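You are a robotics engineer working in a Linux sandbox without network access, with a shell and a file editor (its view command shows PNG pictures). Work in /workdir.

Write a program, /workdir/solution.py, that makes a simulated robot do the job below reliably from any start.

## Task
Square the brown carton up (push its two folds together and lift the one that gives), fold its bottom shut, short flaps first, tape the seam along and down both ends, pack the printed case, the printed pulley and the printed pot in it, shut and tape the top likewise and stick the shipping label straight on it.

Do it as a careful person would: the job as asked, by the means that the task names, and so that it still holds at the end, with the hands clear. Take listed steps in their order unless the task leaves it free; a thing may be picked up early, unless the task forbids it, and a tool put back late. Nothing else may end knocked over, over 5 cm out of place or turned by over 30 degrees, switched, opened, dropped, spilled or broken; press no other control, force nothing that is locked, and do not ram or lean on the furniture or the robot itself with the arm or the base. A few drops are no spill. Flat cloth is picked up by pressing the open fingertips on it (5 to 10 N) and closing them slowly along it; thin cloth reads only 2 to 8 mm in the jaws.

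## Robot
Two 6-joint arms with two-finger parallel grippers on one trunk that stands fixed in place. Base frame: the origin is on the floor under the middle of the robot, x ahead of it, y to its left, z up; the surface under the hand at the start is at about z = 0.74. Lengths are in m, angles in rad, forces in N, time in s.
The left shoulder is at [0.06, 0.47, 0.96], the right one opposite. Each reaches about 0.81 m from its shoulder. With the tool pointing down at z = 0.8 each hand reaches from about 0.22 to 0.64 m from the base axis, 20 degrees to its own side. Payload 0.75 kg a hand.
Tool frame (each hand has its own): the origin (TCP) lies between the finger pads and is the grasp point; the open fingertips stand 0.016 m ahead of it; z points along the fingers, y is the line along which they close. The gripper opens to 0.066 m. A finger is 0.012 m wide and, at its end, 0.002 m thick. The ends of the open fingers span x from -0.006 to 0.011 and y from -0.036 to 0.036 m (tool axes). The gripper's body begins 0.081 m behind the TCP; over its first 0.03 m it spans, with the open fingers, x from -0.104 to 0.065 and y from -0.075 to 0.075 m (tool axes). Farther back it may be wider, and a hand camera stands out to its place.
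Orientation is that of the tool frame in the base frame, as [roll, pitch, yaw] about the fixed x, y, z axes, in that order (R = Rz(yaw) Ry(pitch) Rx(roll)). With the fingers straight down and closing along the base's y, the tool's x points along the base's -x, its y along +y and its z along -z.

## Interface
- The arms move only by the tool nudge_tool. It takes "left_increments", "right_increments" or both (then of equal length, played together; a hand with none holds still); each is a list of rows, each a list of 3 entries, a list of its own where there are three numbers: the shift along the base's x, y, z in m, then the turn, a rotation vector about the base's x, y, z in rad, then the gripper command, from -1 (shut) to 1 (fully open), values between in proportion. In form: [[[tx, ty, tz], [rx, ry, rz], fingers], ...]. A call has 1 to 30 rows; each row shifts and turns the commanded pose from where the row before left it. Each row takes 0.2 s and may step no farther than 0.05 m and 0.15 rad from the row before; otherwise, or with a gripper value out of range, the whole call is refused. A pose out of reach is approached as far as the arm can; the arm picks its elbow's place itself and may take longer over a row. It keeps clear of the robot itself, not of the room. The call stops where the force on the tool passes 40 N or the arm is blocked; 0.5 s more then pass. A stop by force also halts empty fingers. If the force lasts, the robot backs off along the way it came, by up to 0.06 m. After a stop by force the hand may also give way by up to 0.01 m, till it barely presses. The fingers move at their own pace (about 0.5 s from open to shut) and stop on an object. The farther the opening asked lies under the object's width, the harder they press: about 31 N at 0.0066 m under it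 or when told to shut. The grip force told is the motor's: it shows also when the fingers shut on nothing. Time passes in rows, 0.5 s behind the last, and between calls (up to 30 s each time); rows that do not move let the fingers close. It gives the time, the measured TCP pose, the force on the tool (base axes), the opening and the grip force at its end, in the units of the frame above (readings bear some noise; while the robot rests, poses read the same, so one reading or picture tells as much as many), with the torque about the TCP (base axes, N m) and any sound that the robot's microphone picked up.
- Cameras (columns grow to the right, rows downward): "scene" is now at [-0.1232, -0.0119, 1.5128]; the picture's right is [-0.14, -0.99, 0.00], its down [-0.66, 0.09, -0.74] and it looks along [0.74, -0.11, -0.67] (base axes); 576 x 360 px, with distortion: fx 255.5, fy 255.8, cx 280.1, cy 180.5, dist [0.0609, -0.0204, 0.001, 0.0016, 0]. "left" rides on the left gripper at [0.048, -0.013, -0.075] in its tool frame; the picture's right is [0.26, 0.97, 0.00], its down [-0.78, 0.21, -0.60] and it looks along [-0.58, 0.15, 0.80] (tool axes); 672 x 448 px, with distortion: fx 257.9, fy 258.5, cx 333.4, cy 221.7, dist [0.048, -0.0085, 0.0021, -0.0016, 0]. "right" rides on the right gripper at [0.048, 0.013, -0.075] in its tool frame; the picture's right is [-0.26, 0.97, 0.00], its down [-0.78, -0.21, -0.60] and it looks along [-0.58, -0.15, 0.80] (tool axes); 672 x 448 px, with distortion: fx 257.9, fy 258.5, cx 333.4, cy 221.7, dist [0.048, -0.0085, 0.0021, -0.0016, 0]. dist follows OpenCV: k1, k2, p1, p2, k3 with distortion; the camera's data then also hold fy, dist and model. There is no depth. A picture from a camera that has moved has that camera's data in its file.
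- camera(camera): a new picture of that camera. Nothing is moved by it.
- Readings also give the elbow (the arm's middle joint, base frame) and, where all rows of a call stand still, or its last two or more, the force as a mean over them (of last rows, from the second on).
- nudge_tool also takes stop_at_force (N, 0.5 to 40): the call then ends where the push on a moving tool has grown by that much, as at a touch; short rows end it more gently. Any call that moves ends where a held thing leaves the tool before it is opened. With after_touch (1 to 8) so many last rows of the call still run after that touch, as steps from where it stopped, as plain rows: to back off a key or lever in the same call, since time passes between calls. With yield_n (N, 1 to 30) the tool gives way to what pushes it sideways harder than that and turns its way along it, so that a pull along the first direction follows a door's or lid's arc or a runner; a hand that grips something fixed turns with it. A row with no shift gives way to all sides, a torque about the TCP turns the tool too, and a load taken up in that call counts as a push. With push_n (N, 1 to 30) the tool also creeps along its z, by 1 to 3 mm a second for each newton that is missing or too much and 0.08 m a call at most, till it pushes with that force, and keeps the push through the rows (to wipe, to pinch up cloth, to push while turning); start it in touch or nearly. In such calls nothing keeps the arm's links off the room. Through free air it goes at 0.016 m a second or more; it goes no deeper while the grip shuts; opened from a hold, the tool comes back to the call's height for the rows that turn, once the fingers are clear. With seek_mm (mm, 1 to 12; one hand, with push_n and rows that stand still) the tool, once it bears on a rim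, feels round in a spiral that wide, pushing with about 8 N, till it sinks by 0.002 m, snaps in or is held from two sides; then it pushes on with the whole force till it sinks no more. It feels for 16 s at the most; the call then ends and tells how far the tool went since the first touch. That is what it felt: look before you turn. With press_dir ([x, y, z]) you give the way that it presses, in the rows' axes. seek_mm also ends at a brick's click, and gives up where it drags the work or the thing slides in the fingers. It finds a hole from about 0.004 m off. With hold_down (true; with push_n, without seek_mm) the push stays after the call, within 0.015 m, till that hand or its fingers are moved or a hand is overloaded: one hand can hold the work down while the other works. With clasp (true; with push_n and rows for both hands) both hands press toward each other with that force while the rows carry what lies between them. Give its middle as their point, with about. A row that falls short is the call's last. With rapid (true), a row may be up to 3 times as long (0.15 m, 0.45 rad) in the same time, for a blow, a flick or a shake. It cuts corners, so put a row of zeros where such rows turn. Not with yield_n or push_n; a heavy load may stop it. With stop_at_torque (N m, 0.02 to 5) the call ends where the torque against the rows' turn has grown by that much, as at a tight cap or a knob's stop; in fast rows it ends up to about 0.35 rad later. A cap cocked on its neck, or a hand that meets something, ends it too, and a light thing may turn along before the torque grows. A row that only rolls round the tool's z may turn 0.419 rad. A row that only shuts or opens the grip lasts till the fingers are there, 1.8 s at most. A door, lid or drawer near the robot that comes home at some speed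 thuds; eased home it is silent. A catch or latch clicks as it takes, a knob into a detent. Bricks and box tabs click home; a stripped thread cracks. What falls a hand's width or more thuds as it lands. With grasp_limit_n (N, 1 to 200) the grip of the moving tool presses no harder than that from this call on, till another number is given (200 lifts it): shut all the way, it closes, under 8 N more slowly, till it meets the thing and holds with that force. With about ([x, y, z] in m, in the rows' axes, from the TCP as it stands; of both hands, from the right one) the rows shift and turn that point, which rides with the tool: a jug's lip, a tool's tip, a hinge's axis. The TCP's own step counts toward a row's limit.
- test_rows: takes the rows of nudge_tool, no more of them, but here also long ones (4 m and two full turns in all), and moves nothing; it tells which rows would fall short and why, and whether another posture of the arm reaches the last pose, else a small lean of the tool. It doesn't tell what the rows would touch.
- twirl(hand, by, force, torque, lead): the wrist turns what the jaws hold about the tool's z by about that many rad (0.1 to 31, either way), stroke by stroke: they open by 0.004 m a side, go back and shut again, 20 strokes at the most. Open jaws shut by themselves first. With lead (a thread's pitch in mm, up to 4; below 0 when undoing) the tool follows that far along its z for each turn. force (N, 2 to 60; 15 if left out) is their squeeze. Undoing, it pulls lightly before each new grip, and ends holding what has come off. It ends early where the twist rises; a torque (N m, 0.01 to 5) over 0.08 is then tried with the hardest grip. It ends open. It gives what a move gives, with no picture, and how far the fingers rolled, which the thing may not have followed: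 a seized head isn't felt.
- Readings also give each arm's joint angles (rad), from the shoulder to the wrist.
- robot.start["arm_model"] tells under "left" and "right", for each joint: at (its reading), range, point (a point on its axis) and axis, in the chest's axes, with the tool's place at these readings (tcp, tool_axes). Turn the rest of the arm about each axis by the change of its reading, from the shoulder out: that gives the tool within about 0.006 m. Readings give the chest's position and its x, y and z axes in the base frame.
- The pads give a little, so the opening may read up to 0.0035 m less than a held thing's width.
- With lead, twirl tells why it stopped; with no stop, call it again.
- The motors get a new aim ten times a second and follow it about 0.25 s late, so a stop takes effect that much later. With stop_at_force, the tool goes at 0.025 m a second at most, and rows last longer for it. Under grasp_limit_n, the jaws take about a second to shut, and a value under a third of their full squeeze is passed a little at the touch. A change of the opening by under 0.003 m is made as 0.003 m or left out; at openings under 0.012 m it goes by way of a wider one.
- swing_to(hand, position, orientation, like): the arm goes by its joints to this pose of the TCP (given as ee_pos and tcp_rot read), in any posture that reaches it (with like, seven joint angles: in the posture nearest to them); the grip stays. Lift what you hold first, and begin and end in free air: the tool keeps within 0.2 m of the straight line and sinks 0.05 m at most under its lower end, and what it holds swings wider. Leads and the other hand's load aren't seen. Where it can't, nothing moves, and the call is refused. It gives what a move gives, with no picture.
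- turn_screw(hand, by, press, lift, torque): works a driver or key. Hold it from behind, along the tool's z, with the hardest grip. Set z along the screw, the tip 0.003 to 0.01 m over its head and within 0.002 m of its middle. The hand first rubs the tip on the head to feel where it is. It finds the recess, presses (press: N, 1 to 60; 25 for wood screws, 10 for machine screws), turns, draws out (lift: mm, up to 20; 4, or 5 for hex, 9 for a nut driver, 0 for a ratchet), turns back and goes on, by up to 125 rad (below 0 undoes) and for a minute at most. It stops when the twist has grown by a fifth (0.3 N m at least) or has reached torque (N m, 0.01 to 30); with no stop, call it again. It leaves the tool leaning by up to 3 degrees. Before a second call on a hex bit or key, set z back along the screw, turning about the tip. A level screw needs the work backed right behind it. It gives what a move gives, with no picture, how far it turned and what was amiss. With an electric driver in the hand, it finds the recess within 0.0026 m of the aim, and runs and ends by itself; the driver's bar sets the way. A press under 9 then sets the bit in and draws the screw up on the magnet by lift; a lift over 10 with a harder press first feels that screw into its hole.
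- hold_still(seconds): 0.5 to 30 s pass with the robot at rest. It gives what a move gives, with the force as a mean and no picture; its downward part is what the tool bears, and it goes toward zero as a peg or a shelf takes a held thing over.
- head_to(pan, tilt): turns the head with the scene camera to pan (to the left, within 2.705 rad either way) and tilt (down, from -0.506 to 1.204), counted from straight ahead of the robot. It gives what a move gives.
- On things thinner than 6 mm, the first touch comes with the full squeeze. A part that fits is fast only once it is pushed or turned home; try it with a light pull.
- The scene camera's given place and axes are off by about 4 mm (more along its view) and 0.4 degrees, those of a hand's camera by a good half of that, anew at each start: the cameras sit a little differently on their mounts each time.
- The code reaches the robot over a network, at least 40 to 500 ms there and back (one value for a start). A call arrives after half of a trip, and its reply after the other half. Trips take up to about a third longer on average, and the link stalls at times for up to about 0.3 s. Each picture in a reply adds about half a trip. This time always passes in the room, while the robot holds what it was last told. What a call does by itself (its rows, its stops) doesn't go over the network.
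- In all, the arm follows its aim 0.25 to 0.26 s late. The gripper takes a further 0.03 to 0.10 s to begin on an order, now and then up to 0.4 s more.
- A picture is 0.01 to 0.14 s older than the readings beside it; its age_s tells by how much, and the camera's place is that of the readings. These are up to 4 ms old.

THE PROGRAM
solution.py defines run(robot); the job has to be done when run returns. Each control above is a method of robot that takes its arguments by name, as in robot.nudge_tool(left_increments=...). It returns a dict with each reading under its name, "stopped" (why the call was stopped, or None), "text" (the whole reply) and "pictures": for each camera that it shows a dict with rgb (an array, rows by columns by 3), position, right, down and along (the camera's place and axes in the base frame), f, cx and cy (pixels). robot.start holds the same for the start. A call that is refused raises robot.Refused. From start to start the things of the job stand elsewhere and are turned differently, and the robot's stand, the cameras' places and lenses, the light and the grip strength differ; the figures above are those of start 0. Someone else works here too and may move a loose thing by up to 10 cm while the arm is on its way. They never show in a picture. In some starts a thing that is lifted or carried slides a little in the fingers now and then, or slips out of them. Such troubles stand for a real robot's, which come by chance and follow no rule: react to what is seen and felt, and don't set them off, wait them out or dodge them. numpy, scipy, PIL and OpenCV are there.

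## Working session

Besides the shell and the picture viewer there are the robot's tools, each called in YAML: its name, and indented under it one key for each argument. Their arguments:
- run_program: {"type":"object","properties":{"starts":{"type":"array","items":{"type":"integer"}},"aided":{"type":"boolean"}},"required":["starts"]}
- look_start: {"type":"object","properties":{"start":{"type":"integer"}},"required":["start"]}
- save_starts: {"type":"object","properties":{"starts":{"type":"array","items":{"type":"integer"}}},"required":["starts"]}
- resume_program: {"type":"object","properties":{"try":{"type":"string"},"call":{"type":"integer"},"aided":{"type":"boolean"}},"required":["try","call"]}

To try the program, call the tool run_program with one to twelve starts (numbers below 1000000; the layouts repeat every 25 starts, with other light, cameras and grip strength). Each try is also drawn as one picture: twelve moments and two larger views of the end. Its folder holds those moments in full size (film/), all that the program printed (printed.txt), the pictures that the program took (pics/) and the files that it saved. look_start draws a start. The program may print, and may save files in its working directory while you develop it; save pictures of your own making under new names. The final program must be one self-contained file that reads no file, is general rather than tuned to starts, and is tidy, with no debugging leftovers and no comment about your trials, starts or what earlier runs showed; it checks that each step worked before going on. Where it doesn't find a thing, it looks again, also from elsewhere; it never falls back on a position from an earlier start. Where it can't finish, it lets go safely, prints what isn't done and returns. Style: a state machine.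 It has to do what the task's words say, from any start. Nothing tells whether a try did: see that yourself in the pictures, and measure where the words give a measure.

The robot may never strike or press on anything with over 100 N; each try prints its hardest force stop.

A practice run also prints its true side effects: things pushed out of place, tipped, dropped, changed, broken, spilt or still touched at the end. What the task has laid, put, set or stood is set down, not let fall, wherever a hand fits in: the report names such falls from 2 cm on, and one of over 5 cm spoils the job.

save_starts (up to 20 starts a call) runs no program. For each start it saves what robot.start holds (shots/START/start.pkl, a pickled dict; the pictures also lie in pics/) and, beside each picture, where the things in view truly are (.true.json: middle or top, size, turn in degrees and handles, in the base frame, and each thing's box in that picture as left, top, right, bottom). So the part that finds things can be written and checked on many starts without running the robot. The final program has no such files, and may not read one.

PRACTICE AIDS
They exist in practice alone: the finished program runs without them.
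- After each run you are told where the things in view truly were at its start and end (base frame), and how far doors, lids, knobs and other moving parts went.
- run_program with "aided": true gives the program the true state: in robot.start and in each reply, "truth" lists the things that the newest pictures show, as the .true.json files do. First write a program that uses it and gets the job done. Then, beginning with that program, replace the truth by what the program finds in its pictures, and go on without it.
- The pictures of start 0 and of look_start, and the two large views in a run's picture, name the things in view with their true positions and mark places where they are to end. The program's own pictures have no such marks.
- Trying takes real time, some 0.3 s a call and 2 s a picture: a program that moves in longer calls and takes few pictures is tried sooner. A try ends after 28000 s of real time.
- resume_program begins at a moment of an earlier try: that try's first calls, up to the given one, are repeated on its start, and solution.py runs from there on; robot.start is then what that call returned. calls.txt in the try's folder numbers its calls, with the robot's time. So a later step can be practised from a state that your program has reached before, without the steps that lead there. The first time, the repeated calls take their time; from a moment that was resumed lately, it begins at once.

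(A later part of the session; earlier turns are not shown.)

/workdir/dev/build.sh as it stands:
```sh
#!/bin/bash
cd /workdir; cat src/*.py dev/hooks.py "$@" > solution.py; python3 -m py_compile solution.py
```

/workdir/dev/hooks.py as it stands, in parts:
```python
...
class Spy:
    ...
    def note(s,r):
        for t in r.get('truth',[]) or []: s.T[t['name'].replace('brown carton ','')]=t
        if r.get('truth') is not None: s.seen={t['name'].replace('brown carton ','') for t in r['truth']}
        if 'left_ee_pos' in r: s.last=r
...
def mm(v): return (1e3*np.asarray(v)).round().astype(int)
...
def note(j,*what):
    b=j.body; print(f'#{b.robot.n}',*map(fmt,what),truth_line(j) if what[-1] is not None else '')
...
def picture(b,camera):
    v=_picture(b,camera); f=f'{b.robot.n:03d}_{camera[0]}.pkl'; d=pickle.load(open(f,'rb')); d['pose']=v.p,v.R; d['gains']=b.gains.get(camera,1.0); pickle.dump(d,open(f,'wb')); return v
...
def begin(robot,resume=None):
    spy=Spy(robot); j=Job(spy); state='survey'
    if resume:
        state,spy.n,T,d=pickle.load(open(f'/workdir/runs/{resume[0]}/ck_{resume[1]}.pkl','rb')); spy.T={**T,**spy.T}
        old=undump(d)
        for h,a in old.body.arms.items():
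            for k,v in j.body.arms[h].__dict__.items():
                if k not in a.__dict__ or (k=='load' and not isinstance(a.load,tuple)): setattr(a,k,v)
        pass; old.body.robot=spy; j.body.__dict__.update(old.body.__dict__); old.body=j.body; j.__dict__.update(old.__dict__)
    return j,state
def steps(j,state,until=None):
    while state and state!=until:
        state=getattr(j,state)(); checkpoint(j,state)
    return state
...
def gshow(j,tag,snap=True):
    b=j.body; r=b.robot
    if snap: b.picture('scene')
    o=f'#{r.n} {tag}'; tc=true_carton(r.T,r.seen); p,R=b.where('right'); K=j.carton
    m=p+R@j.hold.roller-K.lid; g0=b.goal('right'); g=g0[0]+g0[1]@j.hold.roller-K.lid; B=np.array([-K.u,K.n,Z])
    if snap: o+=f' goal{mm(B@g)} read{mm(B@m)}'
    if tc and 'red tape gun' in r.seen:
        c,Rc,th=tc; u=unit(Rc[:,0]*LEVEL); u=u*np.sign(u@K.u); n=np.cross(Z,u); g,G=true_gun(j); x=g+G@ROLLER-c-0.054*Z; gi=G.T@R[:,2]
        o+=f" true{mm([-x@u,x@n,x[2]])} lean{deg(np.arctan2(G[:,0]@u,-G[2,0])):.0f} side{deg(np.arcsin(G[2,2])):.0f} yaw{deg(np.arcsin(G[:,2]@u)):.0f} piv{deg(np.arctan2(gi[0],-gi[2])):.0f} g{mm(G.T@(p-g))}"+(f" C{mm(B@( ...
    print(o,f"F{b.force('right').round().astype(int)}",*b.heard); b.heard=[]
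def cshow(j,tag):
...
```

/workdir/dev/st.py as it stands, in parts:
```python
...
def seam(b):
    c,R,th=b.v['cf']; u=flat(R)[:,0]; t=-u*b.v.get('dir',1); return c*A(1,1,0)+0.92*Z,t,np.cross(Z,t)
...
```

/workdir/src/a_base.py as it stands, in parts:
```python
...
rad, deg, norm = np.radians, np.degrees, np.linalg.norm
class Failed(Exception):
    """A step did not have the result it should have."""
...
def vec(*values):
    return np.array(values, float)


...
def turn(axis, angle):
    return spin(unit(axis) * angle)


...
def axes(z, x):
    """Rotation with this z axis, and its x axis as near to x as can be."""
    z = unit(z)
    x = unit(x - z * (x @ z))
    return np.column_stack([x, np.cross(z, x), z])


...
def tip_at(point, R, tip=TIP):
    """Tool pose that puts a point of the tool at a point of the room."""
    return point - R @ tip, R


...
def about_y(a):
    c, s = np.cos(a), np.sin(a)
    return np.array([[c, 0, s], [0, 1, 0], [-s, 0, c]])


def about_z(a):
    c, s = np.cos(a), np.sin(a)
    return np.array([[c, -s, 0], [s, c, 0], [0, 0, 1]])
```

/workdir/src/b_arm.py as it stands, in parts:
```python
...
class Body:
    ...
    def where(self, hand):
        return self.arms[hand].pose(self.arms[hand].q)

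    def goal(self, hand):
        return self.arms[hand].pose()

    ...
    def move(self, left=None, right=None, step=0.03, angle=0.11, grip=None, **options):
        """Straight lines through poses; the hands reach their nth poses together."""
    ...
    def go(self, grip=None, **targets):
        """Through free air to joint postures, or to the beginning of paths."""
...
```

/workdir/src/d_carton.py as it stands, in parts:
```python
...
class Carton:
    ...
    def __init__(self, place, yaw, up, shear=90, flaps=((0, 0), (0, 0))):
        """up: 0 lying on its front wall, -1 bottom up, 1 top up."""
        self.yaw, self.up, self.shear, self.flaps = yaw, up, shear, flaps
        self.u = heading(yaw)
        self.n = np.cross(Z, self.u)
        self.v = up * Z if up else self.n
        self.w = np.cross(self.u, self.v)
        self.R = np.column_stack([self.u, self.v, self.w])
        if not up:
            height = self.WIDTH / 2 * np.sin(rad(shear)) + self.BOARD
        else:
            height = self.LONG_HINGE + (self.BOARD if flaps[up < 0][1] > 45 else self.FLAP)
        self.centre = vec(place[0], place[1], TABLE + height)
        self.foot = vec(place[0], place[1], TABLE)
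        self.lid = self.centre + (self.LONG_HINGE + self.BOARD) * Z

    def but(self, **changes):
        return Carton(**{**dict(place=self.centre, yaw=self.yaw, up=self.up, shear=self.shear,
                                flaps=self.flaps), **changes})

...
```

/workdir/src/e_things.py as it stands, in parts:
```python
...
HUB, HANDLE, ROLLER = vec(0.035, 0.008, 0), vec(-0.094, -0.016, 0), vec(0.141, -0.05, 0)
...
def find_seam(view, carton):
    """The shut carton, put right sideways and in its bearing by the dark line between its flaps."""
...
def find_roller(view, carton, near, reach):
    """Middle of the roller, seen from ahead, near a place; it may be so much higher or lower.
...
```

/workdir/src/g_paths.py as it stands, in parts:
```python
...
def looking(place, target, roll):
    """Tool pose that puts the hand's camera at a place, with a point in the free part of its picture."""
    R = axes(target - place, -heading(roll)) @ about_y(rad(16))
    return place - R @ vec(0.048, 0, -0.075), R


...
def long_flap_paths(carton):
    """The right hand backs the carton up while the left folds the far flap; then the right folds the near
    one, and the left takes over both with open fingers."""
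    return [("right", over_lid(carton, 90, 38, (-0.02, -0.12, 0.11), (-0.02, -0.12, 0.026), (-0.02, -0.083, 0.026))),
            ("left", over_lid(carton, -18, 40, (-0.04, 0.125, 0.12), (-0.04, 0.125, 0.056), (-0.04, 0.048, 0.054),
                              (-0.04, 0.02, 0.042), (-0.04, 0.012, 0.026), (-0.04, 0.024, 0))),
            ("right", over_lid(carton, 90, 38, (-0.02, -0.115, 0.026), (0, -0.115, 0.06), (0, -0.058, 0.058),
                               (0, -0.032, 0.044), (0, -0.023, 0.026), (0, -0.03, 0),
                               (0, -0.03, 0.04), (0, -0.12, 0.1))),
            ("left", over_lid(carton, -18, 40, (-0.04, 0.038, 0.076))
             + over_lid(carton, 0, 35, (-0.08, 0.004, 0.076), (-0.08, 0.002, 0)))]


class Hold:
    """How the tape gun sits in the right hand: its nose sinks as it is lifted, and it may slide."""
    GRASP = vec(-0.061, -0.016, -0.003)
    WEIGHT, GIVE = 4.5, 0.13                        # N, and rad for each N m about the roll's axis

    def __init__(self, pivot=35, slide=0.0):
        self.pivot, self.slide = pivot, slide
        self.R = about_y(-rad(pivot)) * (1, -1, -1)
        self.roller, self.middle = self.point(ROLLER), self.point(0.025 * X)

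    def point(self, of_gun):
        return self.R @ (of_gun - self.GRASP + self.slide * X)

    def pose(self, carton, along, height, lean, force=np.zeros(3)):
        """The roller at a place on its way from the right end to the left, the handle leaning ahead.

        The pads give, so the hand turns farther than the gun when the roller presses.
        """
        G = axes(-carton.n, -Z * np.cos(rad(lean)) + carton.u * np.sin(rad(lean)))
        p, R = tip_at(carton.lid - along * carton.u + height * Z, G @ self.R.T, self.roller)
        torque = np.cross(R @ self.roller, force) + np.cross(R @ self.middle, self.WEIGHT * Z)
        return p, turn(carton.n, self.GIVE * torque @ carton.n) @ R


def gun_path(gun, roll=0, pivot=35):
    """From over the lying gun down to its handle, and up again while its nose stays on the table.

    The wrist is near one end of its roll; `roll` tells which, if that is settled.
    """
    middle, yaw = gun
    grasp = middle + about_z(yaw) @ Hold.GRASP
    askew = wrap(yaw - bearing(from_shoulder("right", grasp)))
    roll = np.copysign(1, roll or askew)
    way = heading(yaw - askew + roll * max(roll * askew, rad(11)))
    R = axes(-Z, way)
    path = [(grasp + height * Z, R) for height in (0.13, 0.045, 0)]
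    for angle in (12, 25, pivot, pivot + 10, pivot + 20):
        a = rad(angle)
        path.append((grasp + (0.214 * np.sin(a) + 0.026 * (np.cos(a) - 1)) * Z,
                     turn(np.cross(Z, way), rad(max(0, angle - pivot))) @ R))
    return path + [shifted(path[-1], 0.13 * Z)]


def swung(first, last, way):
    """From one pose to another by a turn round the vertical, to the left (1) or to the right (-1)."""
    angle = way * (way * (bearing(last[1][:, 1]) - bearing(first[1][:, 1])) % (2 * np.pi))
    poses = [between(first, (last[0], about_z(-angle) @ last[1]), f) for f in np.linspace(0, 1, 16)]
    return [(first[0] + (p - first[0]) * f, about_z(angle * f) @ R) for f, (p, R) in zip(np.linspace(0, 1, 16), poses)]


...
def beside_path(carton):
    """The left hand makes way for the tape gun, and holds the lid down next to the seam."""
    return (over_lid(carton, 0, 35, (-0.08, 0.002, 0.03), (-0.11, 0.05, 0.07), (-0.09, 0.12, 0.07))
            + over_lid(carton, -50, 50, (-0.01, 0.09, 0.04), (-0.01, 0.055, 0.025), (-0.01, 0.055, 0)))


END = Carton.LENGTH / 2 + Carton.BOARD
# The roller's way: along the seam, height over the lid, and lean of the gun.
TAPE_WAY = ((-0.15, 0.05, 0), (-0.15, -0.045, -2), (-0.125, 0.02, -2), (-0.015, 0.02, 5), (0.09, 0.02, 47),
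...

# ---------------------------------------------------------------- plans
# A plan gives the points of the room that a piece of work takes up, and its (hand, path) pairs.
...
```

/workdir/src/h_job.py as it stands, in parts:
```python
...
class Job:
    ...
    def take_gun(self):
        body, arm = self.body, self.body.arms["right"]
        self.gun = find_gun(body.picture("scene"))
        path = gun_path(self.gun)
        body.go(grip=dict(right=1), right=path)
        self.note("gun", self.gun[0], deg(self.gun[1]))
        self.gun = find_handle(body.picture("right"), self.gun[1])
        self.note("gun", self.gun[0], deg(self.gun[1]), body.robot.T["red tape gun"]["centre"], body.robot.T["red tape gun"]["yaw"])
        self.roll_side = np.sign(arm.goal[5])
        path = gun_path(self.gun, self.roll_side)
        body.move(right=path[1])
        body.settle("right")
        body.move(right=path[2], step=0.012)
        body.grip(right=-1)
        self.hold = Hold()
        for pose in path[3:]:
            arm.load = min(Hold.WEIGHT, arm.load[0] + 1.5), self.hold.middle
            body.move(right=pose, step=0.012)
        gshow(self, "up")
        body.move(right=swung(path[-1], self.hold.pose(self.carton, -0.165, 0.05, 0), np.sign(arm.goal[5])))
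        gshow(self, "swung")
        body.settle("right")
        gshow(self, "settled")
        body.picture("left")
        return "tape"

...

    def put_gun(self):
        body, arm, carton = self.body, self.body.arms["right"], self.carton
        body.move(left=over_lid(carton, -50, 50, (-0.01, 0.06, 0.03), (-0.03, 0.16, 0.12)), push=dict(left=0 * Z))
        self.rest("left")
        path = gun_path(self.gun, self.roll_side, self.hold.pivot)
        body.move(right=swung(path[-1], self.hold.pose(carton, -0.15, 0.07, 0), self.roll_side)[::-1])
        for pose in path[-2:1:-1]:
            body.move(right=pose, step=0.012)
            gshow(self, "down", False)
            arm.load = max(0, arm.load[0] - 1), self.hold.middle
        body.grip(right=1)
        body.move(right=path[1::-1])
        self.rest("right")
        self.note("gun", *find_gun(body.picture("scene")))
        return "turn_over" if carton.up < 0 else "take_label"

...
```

View /tmp/m.png

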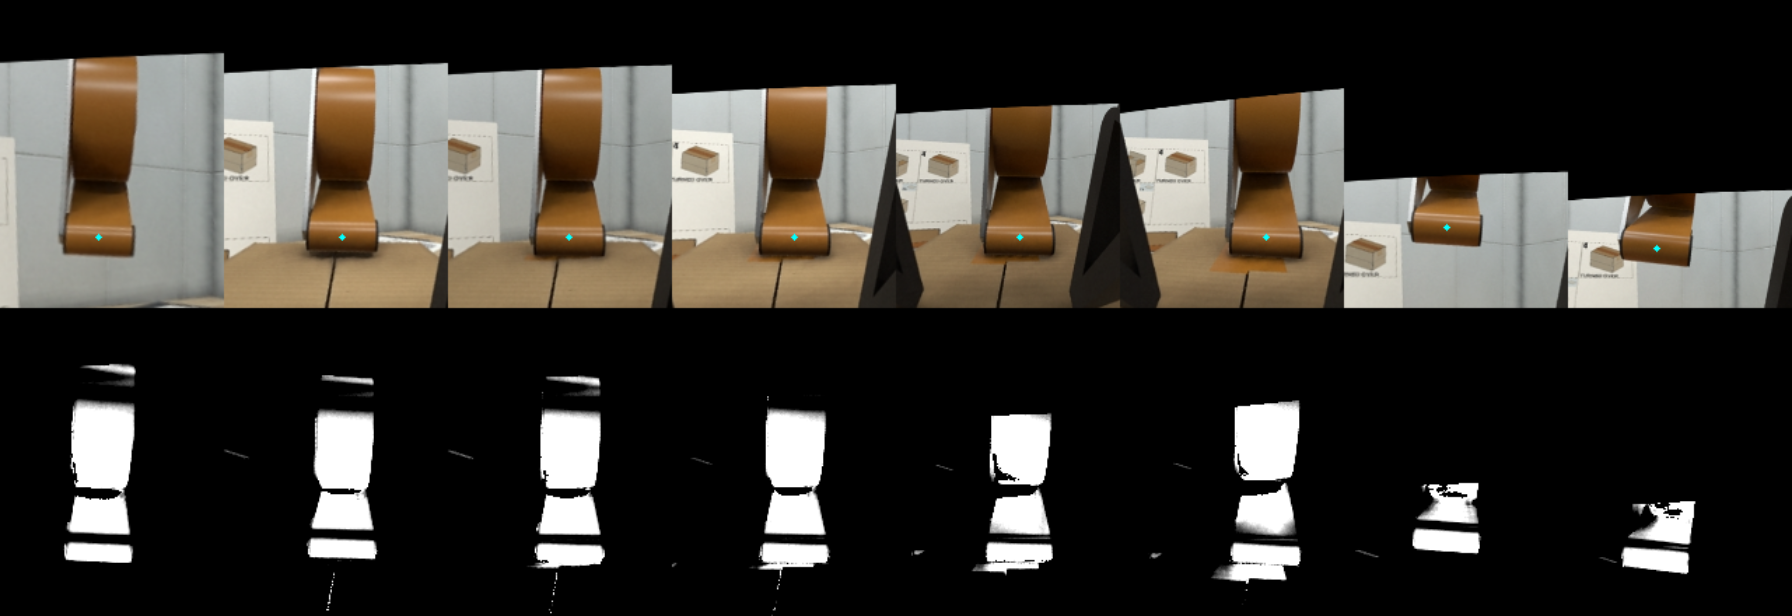

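```bash
cd /workdir; python3 - <<'E'
s=open('src/g_paths.py').read()
old=s[s.index('class Hold:'):s.index('def gun_path')]
new='''class Hold:
    """How the tape gun sits in the right hand: its nose sinks as it is lifted."""
    GRASP = vec(-0.061, -0.016, -0.003)
    WEIGHT, GIVE = 4.5, 0.13                        # N, and rad for each N m about the roll's axis

    def __init__(self, pivot=37, roller=None):
        self.pivot = pivot
        self.R = about_y(-rad(pivot)) * (1, -1, -1)
        self.middle = self.R @ (0.025 * X - self.GRASP)
        self.roller = self.R @ (ROLLER - self.GRASP) if roller is None else roller

    def pose(self, carton, place, lean, steer=0.0, force=np.zeros(3)):
        """The roller at a place on the carton's track, the handle leaning ahead.

        The pads give, so the hand turns farther than the gun when the roller presses.
        """
        G = about_z(-steer) @ axes(-carton.n, -Z * np.cos(rad(lean)) + carton.u * np.sin(rad(lean)))
        p, R = tip_at(carton.lid + carton.track @ place, G @ self.R.T, self.roller)
        torque = np.cross(R @ self.roller, force) + np.cross(R @ self.middle, self.WEIGHT * Z)
        return p, turn(carton.n, self.GIVE * torque @ carton.n) @ R


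'''
s=s.replace(old,new)
old=s[s.index("# The roller's way:"):s.index('# ---------------------------------------------------------------- plans')]
new='''# The roller's way: its place on the track, and the lean of the gun.
TAPE_WAY = (((-0.15, 0, 0.035), 0), ((-0.15, 0, -0.045), -2), ((-0.125, 0, 0.02), -2), ((0.035, 0, 0.012), 8),
            ((0.08, 0, 0.012), 47), ((0.13, 0, 0.012), 47), ((0.15, 0, -0.05), 47), ((0.15, 0, 0.09), 30))


'''
s=s.replace(old,new)
s=s.replace("(-0.08, 0.004, 0.076), (-0.08, 0.002, 0)","(-0.09, 0.004, 0.076), (-0.09, 0.002, 0)").replace("(-0.08, 0.002, 0.03), (-0.11, 0.05, 0.07)","(-0.095, 0.002, 0.03), (-0.115, 0.05, 0.07)")
open('src/g_paths.py','w').write(s)
s=open('src/d_carton.py').read()
s=s.replace("        self.lid = self.centre + (self.LONG_HINGE + self.BOARD) * Z\n","        self.lid = self.centre + (self.LONG_HINGE + self.BOARD) * Z\n        self.track = np.column_stack([-self.u, self.n, Z])      # the tape's axes: ahead, across and up\n")
open('src/d_carton.py','w').write(s)
s=open('src/h_job.py').read()
old=s[s.index('        gshow(self, "up")'):s.index('    def put_gun(self):')]
new='''        body.move(right=swung(path[-1], self.hold.pose(self.carton, *TAPE_WAY[0]), np.sign(arm.goal[5])))
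        return "aim_gun"

    def roll(self, along, height, lean, ahead=0.0, down=0.0, step=0.008):
        """Sends the roller to a place on the track, pressing ahead or down, and gives the place it got to.

        The next step makes up for what the arm lacks, and follows the surface that it presses on.
        """
        body, carton = self.body, self.carton
        body.arms["right"].point = self.hold.roller
        aim, force = vec(along, 0, height), vec(ahead, 0, -down)
        body.move(right=self.hold.pose(carton, aim + self.lack, lean, self.steer, carton.track @ force),
                  step=step, angle=0.05, push=dict(right=carton.track @ force))
        (p, R), (q, S) = body.where("right"), body.goal("right")
        off = (p - q + (R - S) @ self.hold.roller) @ carton.track
        place = aim + self.lack + off
        self.lack = np.clip(self.lack + 0.6 * np.where(np.abs(force) > 2, off, aim - place), -0.025, 0.025)
        gshow(self, f"{mm(aim)[::2]} at{mm(place)} lack{mm(self.lack)} st{deg(self.steer):.0f}", False)
        return place

    def sight_roller(self, place, reach=0.0):
        """How far the left hand's camera sees the roller from a place on the track, and the gun's tilt."""
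        near = self.carton.lid + self.carton.track @ (place + 0.008 * X)
        seen, tilt, score = find_roller(self.body.picture("left"), self.carton, near, reach)
        self.note("sight", (seen - near) @ self.carton.track, deg(tilt), score, None)
        if score < 0.3:
            raise Failed("the tape gun's roller is not where it should be")
        return seen - near, tilt

    def aim_gun(self):
        """Looks at the seam and at the gun, and puts right what is known of both."""
        body = self.body
        self.carton, score = find_seam(body.picture("left"), self.carton)
        self.note("seam", self.carton, score)
        self.lack, self.steer = np.zeros(3), 0.0
        for _ in range(4):
            place = self.roll(-0.15, 0.035, 0)
            off, tilt = self.sight_roller(place, 0.025)
            self.hold = Hold(self.hold.pivot - deg(tilt), self.hold.roller + off @ body.where("right")[1])
            if norm(off) < 0.003 and abs(tilt) < 0.025:
                break
        return "tape_first_half"

    def tape_first_half(self):
        """Up the far end, over its edge and along the seam. The roller runs like a wheel, so it is steered."""
        wall = -END - 0.012
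        self.roll(-0.15, -0.038, -2, step=0.02)
        self.roll(-0.145, -0.038, -2)
        for height in (-0.038, -0.034, -0.022, -0.01):
            held = self.roll(wall, height, -2, 3.2)[0]
        follow = self.lack[0]
        for height in np.arange(-0.004, 0.035, 0.004):
            self.lack[0] = follow
            place = self.roll(wall, height, -2, 3)
            if place[0] > held + 0.008 and height > 0:
                break
        else:
            raise Failed("the roller does not come over the edge")
        self.lack[0] = 0
        self.roll(-0.1, place[2], 0, 1.5)
        self.lack[2] = 0
        place = self.roll(-0.095, 0.012, 0, 0.5, 5)
        veer, expected = 0.0, None
        for along in (-0.07, -0.035, 0, 0.035, 0.035):
            aside = self.sight_roller(vec(place[0], 0, 0.012))[0] @ self.carton.n
            if expected is not None:
                veer = np.clip(veer + 0.4 * (aside - expected) / 0.035, -0.08, 0.08)
            self.steer = np.clip(-veer - aside / (0.05 if along > place[0] + 0.015 else 0.1), -0.14, 0.14)
            start, place = place, self.roll(along, 0.012, 4 + 100 * along * (along > -0.04), 0.5, 5)
            expected = aside + (self.steer + veer) * (place[0] - start[0])
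        return "tape_second_half"

    def tape_second_half(self):
        """The left hand makes way, and the roller goes on to the near end and down it."""
        body, carton = self.body, self.carton
        path = beside_path(carton)
        body.move(left=path[0], push=dict(left=0 * Z))
        body.move(left=path[1:-1], grip=dict(left=-1))
        body.move(left=path[-1], step=0.012, push=dict(left=-14 * Z))
        for along, lean in ((0.05, 22), (0.06, 36), (0.07, 47), (0.08, 47)):
            level = self.roll(along, 0.012, lean, 0.5, 4.5)[2]
        follow = self.lack[2]
        for along in np.arange(0.09, END + 0.045, 0.006):
            self.lack[2] = follow
            if self.roll(along, 0.012, 47, 0.5, 4)[2] < level - 0.004:
                break
        else:
            raise Failed("the roller does not go over the far edge")
        self.lack[::2], self.steer = 0, 0.0
        for height in (-0.008, -0.018, -0.03, -0.042, -0.046):
            self.roll(END + 0.012, height, 47, -3.5)
        self.roll(END + 0.03, -0.046, 47)
        body.move(right=[self.hold.pose(carton, *stage) for stage in TAPE_WAY[-2:]], step=0.015)
        gshow(self, "off")
        return "put_gun"

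'''
s=s.replace(old,new)
s=s.replace("self.hold.pose(carton, -0.15, 0.07, 0)","self.hold.pose(carton, (-0.15, 0, 0.07), 0)")
s=s.replace('            gshow(self, "down", False)\n','')
open('src/h_job.py','w').write(s)
s=open('dev/hooks.py').read()
s=s.replace(''' g{mm(G.T@(p-g))}"+''','''"+''').replace('''print(o,f"F{b.force('right').round().astype(int)}",*b.heard)''','''print(o,*b.heard)''')
s=s.replace("        pass; old.body.robot=spy","        if old.carton: old.carton=old.carton.but()\n        old.body.robot=spy")
open('dev/hooks.py','w').write(s)
E
cat > /tmp/x.py <<'E'
def run(robot):
    j,st=begin(robot,('089_start20',325)); steps(j,st,'take_label')
E
dev/build.sh /tmp/x.py
```

```text
(no output)
```

resume_program:
  try: "runs/089_start20"
  call: 325
  aided: true

```text
start 20: the program ran to its end; ended at 703 s after 76 calls; force stops 0; side effects: none; picture: runs/095_start20/film.png
truly, at the start (base frame, m): brown carton middle [0.434, -0.011, 0.742], turned -108.0 degrees; printed case middle [0.376, 0.247, 0.763], turned -36.0 degrees; brown carton inside top [0.392, 0.003, 0.818], turned -108.0 degrees; printed pulley middle [0.439, 0.317, 0.764], turned -42.0 degrees; printed pot middle [0.502, 0.388, 0.769], turned -42.0 degrees; shipping label middle [0.613, -0.273, 0.815], turned -68.0 degrees; red tape gun middle [0.444, -0.451, 0.769], turned 0.0 degrees; parts board middle [0.439, 0.317, 0.744], turned -42.0 degrees; brown carton left bottom flap middle [0.364, 0.049, 0.748], turned to 0.0 degrees (shut 90.0, open 0.0); brown carton front bottom flap middle [0.35, 0.016, 0.742], turned to 0.0 degrees (shut 90.0, open 0.0); brown carton left wall middle [0.445, 0.022, 0.748], turned to 2.0 degrees (shut 90.0,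 open 0.0); brown carton left top flap middle [0.526, -0.004, 0.748], turned to 0.0 degrees (shut 90.0, open 0.0); brown carton front top flap middle [0.519, -0.038, 0.742], turned to 0.0 degrees (shut 90.0, open 0.0); brown carton back bottom flap middle [0.304, -0.126, 0.751], turned to 0.0 degrees (shut 90.0, open 0.0)
truly, at the end (base frame, m): brown carton middle [0.398, -0.13, 0.792], turned 147.0 degrees; printed pot middle [0.464, 0.362, 0.769], turned -77.0 degrees; shipping label middle [0.613, -0.273, 0.815], turned -68.0 degrees; red tape gun middle [0.451, -0.442, 0.769], turned 10.0 degrees
truly, parts that move: brown carton left bottom flap turns from 90 (shut) to 0 (open) degrees: 0 at the start, 0 to 91.2 on the way, 90.5 at the end; brown carton front bottom flap turns from 90 (shut) to 0 (open) degrees: 0 at the start, 0 to 90.3 on the way, 90.2 at the end; brown carton left wall turns from 90 (shut) to 0 (open) degrees: 2 at the start, 2 to 87.8 on the way, 87.8 at the end; brown carton left top flap turns from 90 (shut) to 0 (open) degrees: 0 at the start, 0 to 172 on the way, 96 at the end; brown carton front top flap turns from 90 (shut) to 0 (open) degrees: 0 at the start, 0 to 90.5 on the way, 90.4 at the end; brown carton back bottom flap turns from 90 (shut) to 0 (open) degrees: 0 at the start, 0 to 0 on the way, 0 at the end; brown carton back top flap turns from 90 (shut) to 0 (open) degrees: 0.6 at the start, 0.6 to 90.5 on the way, 90.4 at the end; brown carton back wall turns from 90 (shut) to 0 (open) degrees: 92.2 at the start, 92.2 to 92.2 on the way, 92.2 at the end
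] lack[-1 -1  2] st0 true[-128    4   -3] lean0 side-0 yaw2 piv39
#356 [-126    4] at[-117    3   10] lack[ 4 -3 -1] st0 true[-117    7    8] lean-2 side-0 yaw-0 piv39
#357 [-100   10] at[-90   1  10] lack[-6 -4 -1] st0 true[-78   5  10] lean-3 side-0 yaw1 piv39
#358 [-95  12] at[-93  -4  11] lack[-8 -1 -1] st0 true[-92  -3  10] lean1 side1 yaw2 piv39 rip
#359 sight [ 0 -1  0] -0.541 0.659 None 
#360 [-70  12] at[-77  -3  11] lack[-3  0 -1] st1 true[-74  -1  10] lean5 side1 yaw1 piv39 rip
#361 sight [0 1 0] 0 0.611 None 
#362 [-35  12] at[-35   0  12] lack[-3  0  0] st-1 true[-34   0  10] lean2 side1 yaw5 piv39 rip
#363 sight [0 2 0] 0 0.659 None 
#364 [ 0 12] at[-2  0 11] lack[-2  0 -1] st-3 true[0 2 9] lean5 side1 yaw4 piv39 rip
#365 sight [0 2 0] 0.541 0.521 None 
#366 [35 12] at[35 -2 11] lack[-2  1 -1] st-4 true[37  1 10] lean8 side1 yaw7 piv40 rip
#367 sight [0 1 0] 0.541 0.584 None 
#368 [35 12] at[37 -1 11] lack[-4  2 -1] st-2 true[39  1 10] lean8 side1 yaw4 piv39
== #368 t=633 tape_second_half
#372 [50 12] at[52 -1 11] lack[-4  2 -1] st-2 true[53  2 10] lean21 side-0 yaw2 piv40
#373 [60 12] at[57  1 13] lack[-3  2  0] st-2 true[61  1 11] lean35 side1 yaw4 piv39 rip
#374 [70 12] at[70  1 14] lack[-3  1  1] st-2 true[76  3 11] lean44 side-0 yaw3 piv40
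#375 [80 12] at[80  2 14] lack[-3  0  2] st-2 true[87  2 11] lean44 side0 yaw2 piv39
#376 [90 12] at[91  0 13] lack[-3  0  2] st-2 true[95  1 11] lean45 side0 yaw3 piv40
#377 [96 12] at[97 -2 13] lack[-4  1  1] st-2 true[101  -2  11] lean45 side0 yaw2 piv39
#378 [102  12] at[102   0  13] lack[-3  2  1] st-2 true[108   0  11] lean44 side0 yaw2 piv39
#379 [108  12] at[111  -2   8] lack[-5  3 -2] st-2 true[116  -1   7] lean44 side0 yaw2 piv40
#380 [126  -8] at[109   2   6] lack[-10   1  -8] st0 true[89  2 25] lean57 side0 yaw-1 piv39
#381 [126 -18] at[96  5 -7] lack[-21  -2 -15] st0 true[77  6 12] lean58 side-0 yaw-0 piv40 rip
#382 [126 -30] at[ 78   5 -12] lack[-25  -4 -25] st0 true[58  7 12] lean62 side1 yaw1 piv40 rip
#383 [126 -42] at[ 75   3 -27] lack[-25  -6 -25] st0 true[44  5 12] lean68 side-0 yaw1 piv39 rip
#384 [126 -46] at[ 73   2 -29] lack[-25  -8 -25] st0 true[42  6 13] lean69 side-0 yaw2 piv40
#385 [144 -46] at[ 99   3 -34] lack[  2 -10 -25] st0 true[ 65 -11  14] lean69 side10 yaw3 piv35 rip
#387 off goal[144   0  93] read[139   3  94] true[146  -4  89] lean31 side1 yaw-0 piv38 C[3 1]y-0 rip
== #387 t=663 put_gun
  #388>> heard: snap
#401 gun [ 455 -445  769] 0.203 
== #401 t=703 take_label
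```

```bash
cd /workdir/runs/095_start20; cut -c1-140 printed.txt | head -40
```

```text
#327 gun [ 447 -445  769] 12.6  T:[440 -66 792] y148 s88 u_z0.00 v_z1.00 T?/?/90/90
#328 gun [ 451 -447  769] 10.2 [0.444, -0.442, 0.769] 11  T:[440 -66 792] y148 s88 u_z0.00 v_z1.00 T?/?/90/90
== #342 t=605 aim_gun
#343 seam C[439 -67]y-33s90 0.38  T:[440 -66 792] y148 s88 u_z0.00 v_z1.00 T96/95/90/90
#344 [-150   35] at[-151    2   34] lack[ 1 -1  1] st0 true[-147   -1   30] lean1 side-1 yaw3 piv38
#345 sight [ 0 -1 -4] -1.62 1.12 None 
#346 [-150   35] at[-151    1   43] lack[ 1 -2 -4] st0 true[-147    0   44] lean2 side-0 yaw3 piv38
#347 sight [0 1 0] -1.08 1.12 None 
== #347 t=608 tape_first_half
#348 [-150  -38] at[-151    2  -34] lack[ 2 -3 -7] st0 true[-146    2  -33] lean-1 side1 yaw-0 piv38
#349 [-145  -38] at[-143   -2  -47] lack[ 1 -2 -2] st0 true[-137    3  -46] lean-2 side1 yaw-3 piv39
#350 [-126  -38] at[-131   -3  -42] lack[-3  0  1] st0 true[-129   -3  -43] lean1 side1 yaw5 piv39 rip
#351 [-126  -34] at[-128    2  -30] lack[-3 -1 -2] st0 true[-127    5  -32] lean0 side0 yaw3 piv39 rip
#352 [-126  -22] at[-128    1  -22] lack[-3 -2 -2] st0 true[-128    5  -24] lean0 side0 yaw3 piv39
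#353 [-126  -10] at[-128   -1  -14] lack[-3 -2  1] st0 true[-128    7  -16] lean-0 side0 yaw-2 piv40 rip
#354 [-126   -4] at[-127   -1   -5] lack[-2 -1  2] st0 true[-130    5   -9] lean0 side0 yaw-0 piv39
#355 [-126    0] at[-126    1   -1] lack[-1 -1  2] st0 true[-128    4   -3] lean0 side-0 yaw2 piv39
#356 [-126    4] at[-117    3   10] lack[ 4 -3 -1] st0 true[-117    7    8] lean-2 side-0 yaw-0 piv39
#357 [-100   10] at[-90   1  10] lack[-6 -4 -1] st0 true[-78   5  10] lean-3 side-0 yaw1 piv39
#358 [-95  12] at[-93  -4  11] lack[-8 -1 -1] st0 true[-92  -3  10] lean1 side1 yaw2 piv39 rip
#359 sight [ 0 -1  0] -0.541 0.659 None 
#360 [-70  12] at[-77  -3  11] lack[-3  0 -1] st1 true[-74  -1  10] lean5 side1 yaw1 piv39 rip
#361 sight [0 1 0] 0 0.611 None 
#362 [-35  12] at[-35   0  12] lack[-3  0  0] st-1 true[-34   0  10] lean2 side1 yaw5 piv39 rip
#363 sight [0 2 0] 0 0.659 None 
#364 [ 0 12] at[-2  0 11] lack[-2  0 -1] st-3 true[0 2 9] lean5 side1 yaw4 piv39 rip
#365 sight [0 2 0] 0.541 0.521 None 
#366 [35 12] at[35 -2 11] lack[-2  1 -1] st-4 true[37  1 10] lean8 side1 yaw7 piv40 rip
#367 sight [0 1 0] 0.541 0.584 None 
#368 [35 12] at[37 -1 11] lack[-4  2 -1] st-2 true[39  1 10] lean8 side1 yaw4 piv39
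== #368 t=633 tape_second_half
#372 [50 12] at[52 -1 11] lack[-4  2 -1] st-2 true[53  2 10] lean21 side-0 yaw2 piv40
#373 [60 12] at[57  1 13] lack[-3  2  0] st-2 true[61  1 11] lean35 side1 yaw4 piv39 rip
#374 [70 12] at[70  1 14] lack[-3  1  1] st-2 true[76  3 11] lean44 side-0 yaw3 piv40
#375 [80 12] at[80  2 14] lack[-3  0  2] st-2 true[87  2 11] lean44 side0 yaw2 piv39
#376 [90 12] at[91  0 13] lack[-3  0  2] st-2 true[95  1 11] lean45 side0 yaw3 piv40
#377 [96 12] at[97 -2 13] lack[-4  1  1] st-2 true[101  -2  11] lean45 side0 yaw2 piv39
#378 [102  12] at[102   0  13] lack[-3  2  1] st-2 true[108   0  11] lean44 side0 yaw2 piv39
#379 [108  12] at[111  -2   8] lack[-5  3 -2] st-2 true[116  -1   7] lean44 side0 yaw2 piv40
#380 [126  -8] at[109   2   6] lack[-10   1  -8] st0 true[89  2 25] lean57 side0 yaw-1 piv39
```

```bash
cd /workdir; python3 - <<'E'
s=open('src/h_job.py').read()
old=s[s.index('        for along, lean in ((0.05, 22)'):s.index('        body.move(right=[self.hold.pose(carton, *stage) for stage in TAPE_WAY[-2:]]')]
new='''        for along, lean in ((0.05, 22), (0.06, 36), (0.07, 47), (0.08, 47)):
            level = self.roll(along, 0.012, lean, 0.5, 7)[2]
        follow = self.lack[2]
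        for along in np.arange(0.09, END + 0.045, 0.007):
            self.lack[2] = follow
            if self.roll(along, 0.012, 47, 0.5, 7)[2] < level - 0.006:
                break
        else:
            raise Failed("the roller does not go over the far edge")
        self.lack[::2], self.steer = 0, 0.0
        self.roll(END + 0.02, -0.024, 47)
        self.roll(END + 0.016, -0.024, 47)
        for height, force in ((-0.024, 2.5), (-0.022, 4.5), (-0.014, 4.5), (-0.03, 4.5), (-0.044, 4.5)):
            self.roll(END + 0.012, height, 47, -force)
        self.roll(END + 0.03, -0.044, 47)
'''
s=s.replace(old,new).replace("0, 0.5, 5)\n        veer","0, 0.5, 6)\n        veer").replace("(along > -0.04), 0.5, 5)","(along > -0.04), 0.5, 6)")
open('src/h_job.py','w').write(s)
E
cat > /tmp/x.py <<'E'
def run(robot):
    j,st=begin(robot,('095_start20',368)); steps(j,st,'take_label'); b=j.body; c=j.carton
    b.go(right=looking(c.lid+0.22*c.u-0.2*c.n+0.15*Z,c.lid+0.11*c.u,c.yaw+1.8)); b.picture('right')
E
dev/build.sh /tmp/x.py
```

```text
(no output)
```

resume_program:
  try: "runs/095_start20"
  call: 368
  aided: true

```text
start 20: the program ran to its end; ended at 707 s after 36 calls; force stops 0; side effects: none; picture: runs/096_start20/film.png
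truly, at the start (base frame, m): brown carton middle [0.434, -0.011, 0.742], turned -108.0 degrees; printed case middle [0.376, 0.247, 0.763], turned -36.0 degrees; brown carton inside top [0.392, 0.003, 0.818], turned -108.0 degrees; printed pulley middle [0.439, 0.317, 0.764], turned -42.0 degrees; printed pot middle [0.502, 0.388, 0.769], turned -42.0 degrees; shipping label middle [0.613, -0.273, 0.815], turned -68.0 degrees; red tape gun middle [0.444, -0.451, 0.769], turned 0.0 degrees; parts board middle [0.439, 0.317, 0.744], turned -42.0 degrees; brown carton left bottom flap middle [0.364, 0.049, 0.748], turned to 0.0 degrees (shut 90.0, open 0.0); brown carton front bottom flap middle [0.35, 0.016, 0.742], turned to 0.0 degrees (shut 90.0, open 0.0); brown carton left wall middle [0.445, 0.022, 0.748], turned to 2.0 degrees (shut 90.0, open 0.0); brown carton left top flap middle [0.526, -0.004, 0.748], turned to 0.0 degrees (shut 90.0, open 0.0); brown carton front top flap middle [0.519, -0.038, 0.742], turned to 0.0 degrees (shut 90.0, open 0.0); brown carton back bottom flap middle [0.304, -0.126, 0.751], turned to 0.0 degrees (shut 90.0, open 0.0)
truly, at the end (base frame, m): brown carton middle [0.398, -0.13, 0.792], turned 147.0 degrees; printed pot middle [0.464, 0.362, 0.769], turned -77.0 degrees; shipping label middle [0.613, -0.273, 0.815], turned -68.0 degrees; brown carton left top flap middle [0.498, -0.105, 0.836], turned to 94.5 degrees (shut 90.0, open 0.0); label feeder middle [0.637, -0.263, 0.777], turned -68.0 degrees; brown carton left wall middle [0.531, -0.125, 0.792], turned to 87.8 degrees (shut 90.0, open 0.0); brown carton front top flap middle [0.418, -0.098, 0.843], turned to 90.4 degrees (shut 90.0, open 0.0); red tape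 gun middle [0.451, -0.441, 0.769], turned 10.0 degrees; brown carton back top flap middle [0.456, -0.03, 0.843], turned to 90.4 degrees (shut 90.0, open 0.0); brown carton right top flap middle [0.376, -0.023, 0.836], turned to 94.7 degrees (shut 90.0, open 0.0); brown carton back wall middle [0.477, 0.002, 0.792], turned to 92.2 degrees (shut 90.0, open 0.0); brown carton right wall middle [0.343, -0.003, 0.792], turned to 87.8 degrees (shut 90.0, open 0.0)
truly, parts that move: brown carton left bottom flap turns from 90 (shut) to 0 (open) degrees: 0 at the start, 0 to 0 on the way, 0 at the end; brown carton front bottom flap turns from 90 (shut) to 0 (open) degrees: 0 at the start, 0 to 0 on the way, 0 at the end; brown carton left wall turns from 90 (shut) to 0 (open) degrees: 2 at the start, 2 to 87.8 on the way, 87.8 at the end; brown carton left top flap turns from 90 (shut) to 0 (open) degrees: 0 at the start, 0 to 96 on the way, 94.5 at the end; brown carton front top flap turns from 90 (shut) to 0 (open) degrees: 0 at the start, 0 to 90.5 on the way, 90.4 at the end; brown carton back bottom flap turns from 90 (shut) to 0 (open) degrees: 0 at the start, 0 to 0 on the way, 0 at the end; brown carton right top flap turns from 90 (shut) to 0 (open) degrees: 94.8 at the start, 94.7 to 94.8 on the way, 94.7 at the end; brown carton right wall turns from 90 (shut) to 0 (open) degrees: 87.8 at the start, 87.8 to 87.8 on the way, 87.8 at the end
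#372 [50 12] at[50 -2 13] lack[-4  3  0] st-2 true[56 -2 10] lean20 side1 yaw3 piv39 rip
#373 [60 12] at[56  2 14] lack[-2  2  1] st-2 true[64  4 11] lean34 side-0 yaw3 piv40
#374 [70 12] at[69  0 17] lack[-1  1  3] st-2 true[81  3 11] lean43 side-0 yaw3 piv40 rip
#375 [80 12] at[78  0 17] lack[0 1 4] st-2 true[90  3 11] lean43 side0 yaw3 piv40 rip
#376 [90 12] at[91 -1 17] lack[0 2 5] st-2 true[103   0  11] lean43 side-0 yaw2 piv39
#377 [97 12] at[103  -1  16] lack[-4  2  4] st-2 true[114   0   9] lean43 side0 yaw3 piv40
#378 [104  12] at[110  -6   1] lack[-8  6 -5] st-2 true[124  -7  -6] lean40 side1 yaw1 piv39
#379 [134 -24] at[133   8 -17] lack[ 0  1 -4] st0 true[125   9  -8] lean51 side-1 yaw0 piv40
#380 [130 -24] at[132   3 -28] lack[-1 -1 -1] st0 true[124   4 -20] lean50 side-0 yaw0 piv40
#381 [126 -24] at[127   0 -28] lack[ 1 -1  1] st0 true[124   2 -24] lean48 side-1 yaw0 piv40 rip
#382 [126 -22] at[125  -1 -20] lack[ 0 -1  0] st0 true[124   1 -19] lean47 side-3 yaw-3 piv39 rip
#383 [126 -14] at[123  -1 -14] lack[-2  0  0] st0 true[126  -1 -16] lean46 side-3 yaw-5 piv38
#384 [126 -30] at[123   1 -22] lack[-2  0 -5] st0 true[126  -1 -24] lean47 side-3 yaw-4 piv38 rip
#385 [126 -44] at[122   0 -42] lack[-3 -1 -7] st0 true[124  -1 -43] lean47 side-3 yaw-4 piv38 rip
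#386 [144 -44] at[141   2 -43] lack[-1 -2 -8] st0 true[161   1 -57] lean41 side-3 yaw-5 piv38
  #387>> heard: snap
#388 off goal[144   0  93] read[142   2  93] true[158  12  84] lean28 side-3 yaw0 piv42 C[3 1]y-0 snap
== #388 t=664 put_gun
#402 gun [ 454 -443  769] 0.211 
== #402 t=703 take_label
```

```bash
cd /workdir; ls src dev; wc -l src/* dev/*; ls runs | tail -5; ls runs/096_start20 | head -80; cat /tmp/x.py; cat dev/build.sh
```

```text
dev:
L.pkl
an1.py
an2.py
an3.py
an4.py
an5.py
an6.py
an7.py
an8.py
build.sh
crop.py
dry.py
geo.py
hooks.py
kin.py
lay.py
lib0.py
mont.py
off.py
st.py
tail.sh
vcat.py
vis0.py
xlib.py

src:
a_base.py
b_arm.py
c_view.py
d_carton.py
e_things.py
f_room.py
g_paths.py
h_job.py
    88 src/a_base.py
   295 src/b_arm.py
   137 src/c_view.py
   155 src/d_carton.py
   161 src/e_things.py
    48 src/f_room.py
   264 src/g_paths.py
   517 src/h_job.py
   387 dev/L.pkl
    16 dev/an1.py
    12 dev/an2.py
    67 dev/an3.py
    13 dev/an4.py
    18 dev/an5.py
    34 dev/an6.py
    31 dev/an7.py
    16 dev/an8.py
     2 dev/build.sh
    12 dev/crop.py
    44 dev/dry.py
    43 dev/geo.py
   135 dev/hooks.py
    34 dev/kin.py
    26 dev/lay.py
    10 dev/lib0.py
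    17 dev/mont.py
    50 dev/off.py
   194 dev/st.py
     2 dev/tail.sh
     5 dev/vcat.py
    21 dev/vis0.py
   179 dev/xlib.py
  3033 total
092_start20
093_start20
094_start20
095_start20
096_start20
388_s.pkl
388_s.png
402_s.pkl
402_s.png
404_r.pkl
404_r.png
calls.txt
ck_388.pkl
ck_402.pkl
film
film.png
log.pkl
pics
printed.txt
solution.py
def run(robot):
    j,st=begin(robot,('095_start20',368)); steps(j,st,'take_label'); b=j.body; c=j.carton
    b.go(right=looking(c.lid+0.22*c.u-0.2*c.n+0.15*Z,c.lid+0.11*c.u,c.yaw+1.8)); b.picture('right')
#!/bin/bash
cd /workdir; cat src/*.py dev/hooks.py "$@" > solution.py; python3 -m py_compile solution.py
```

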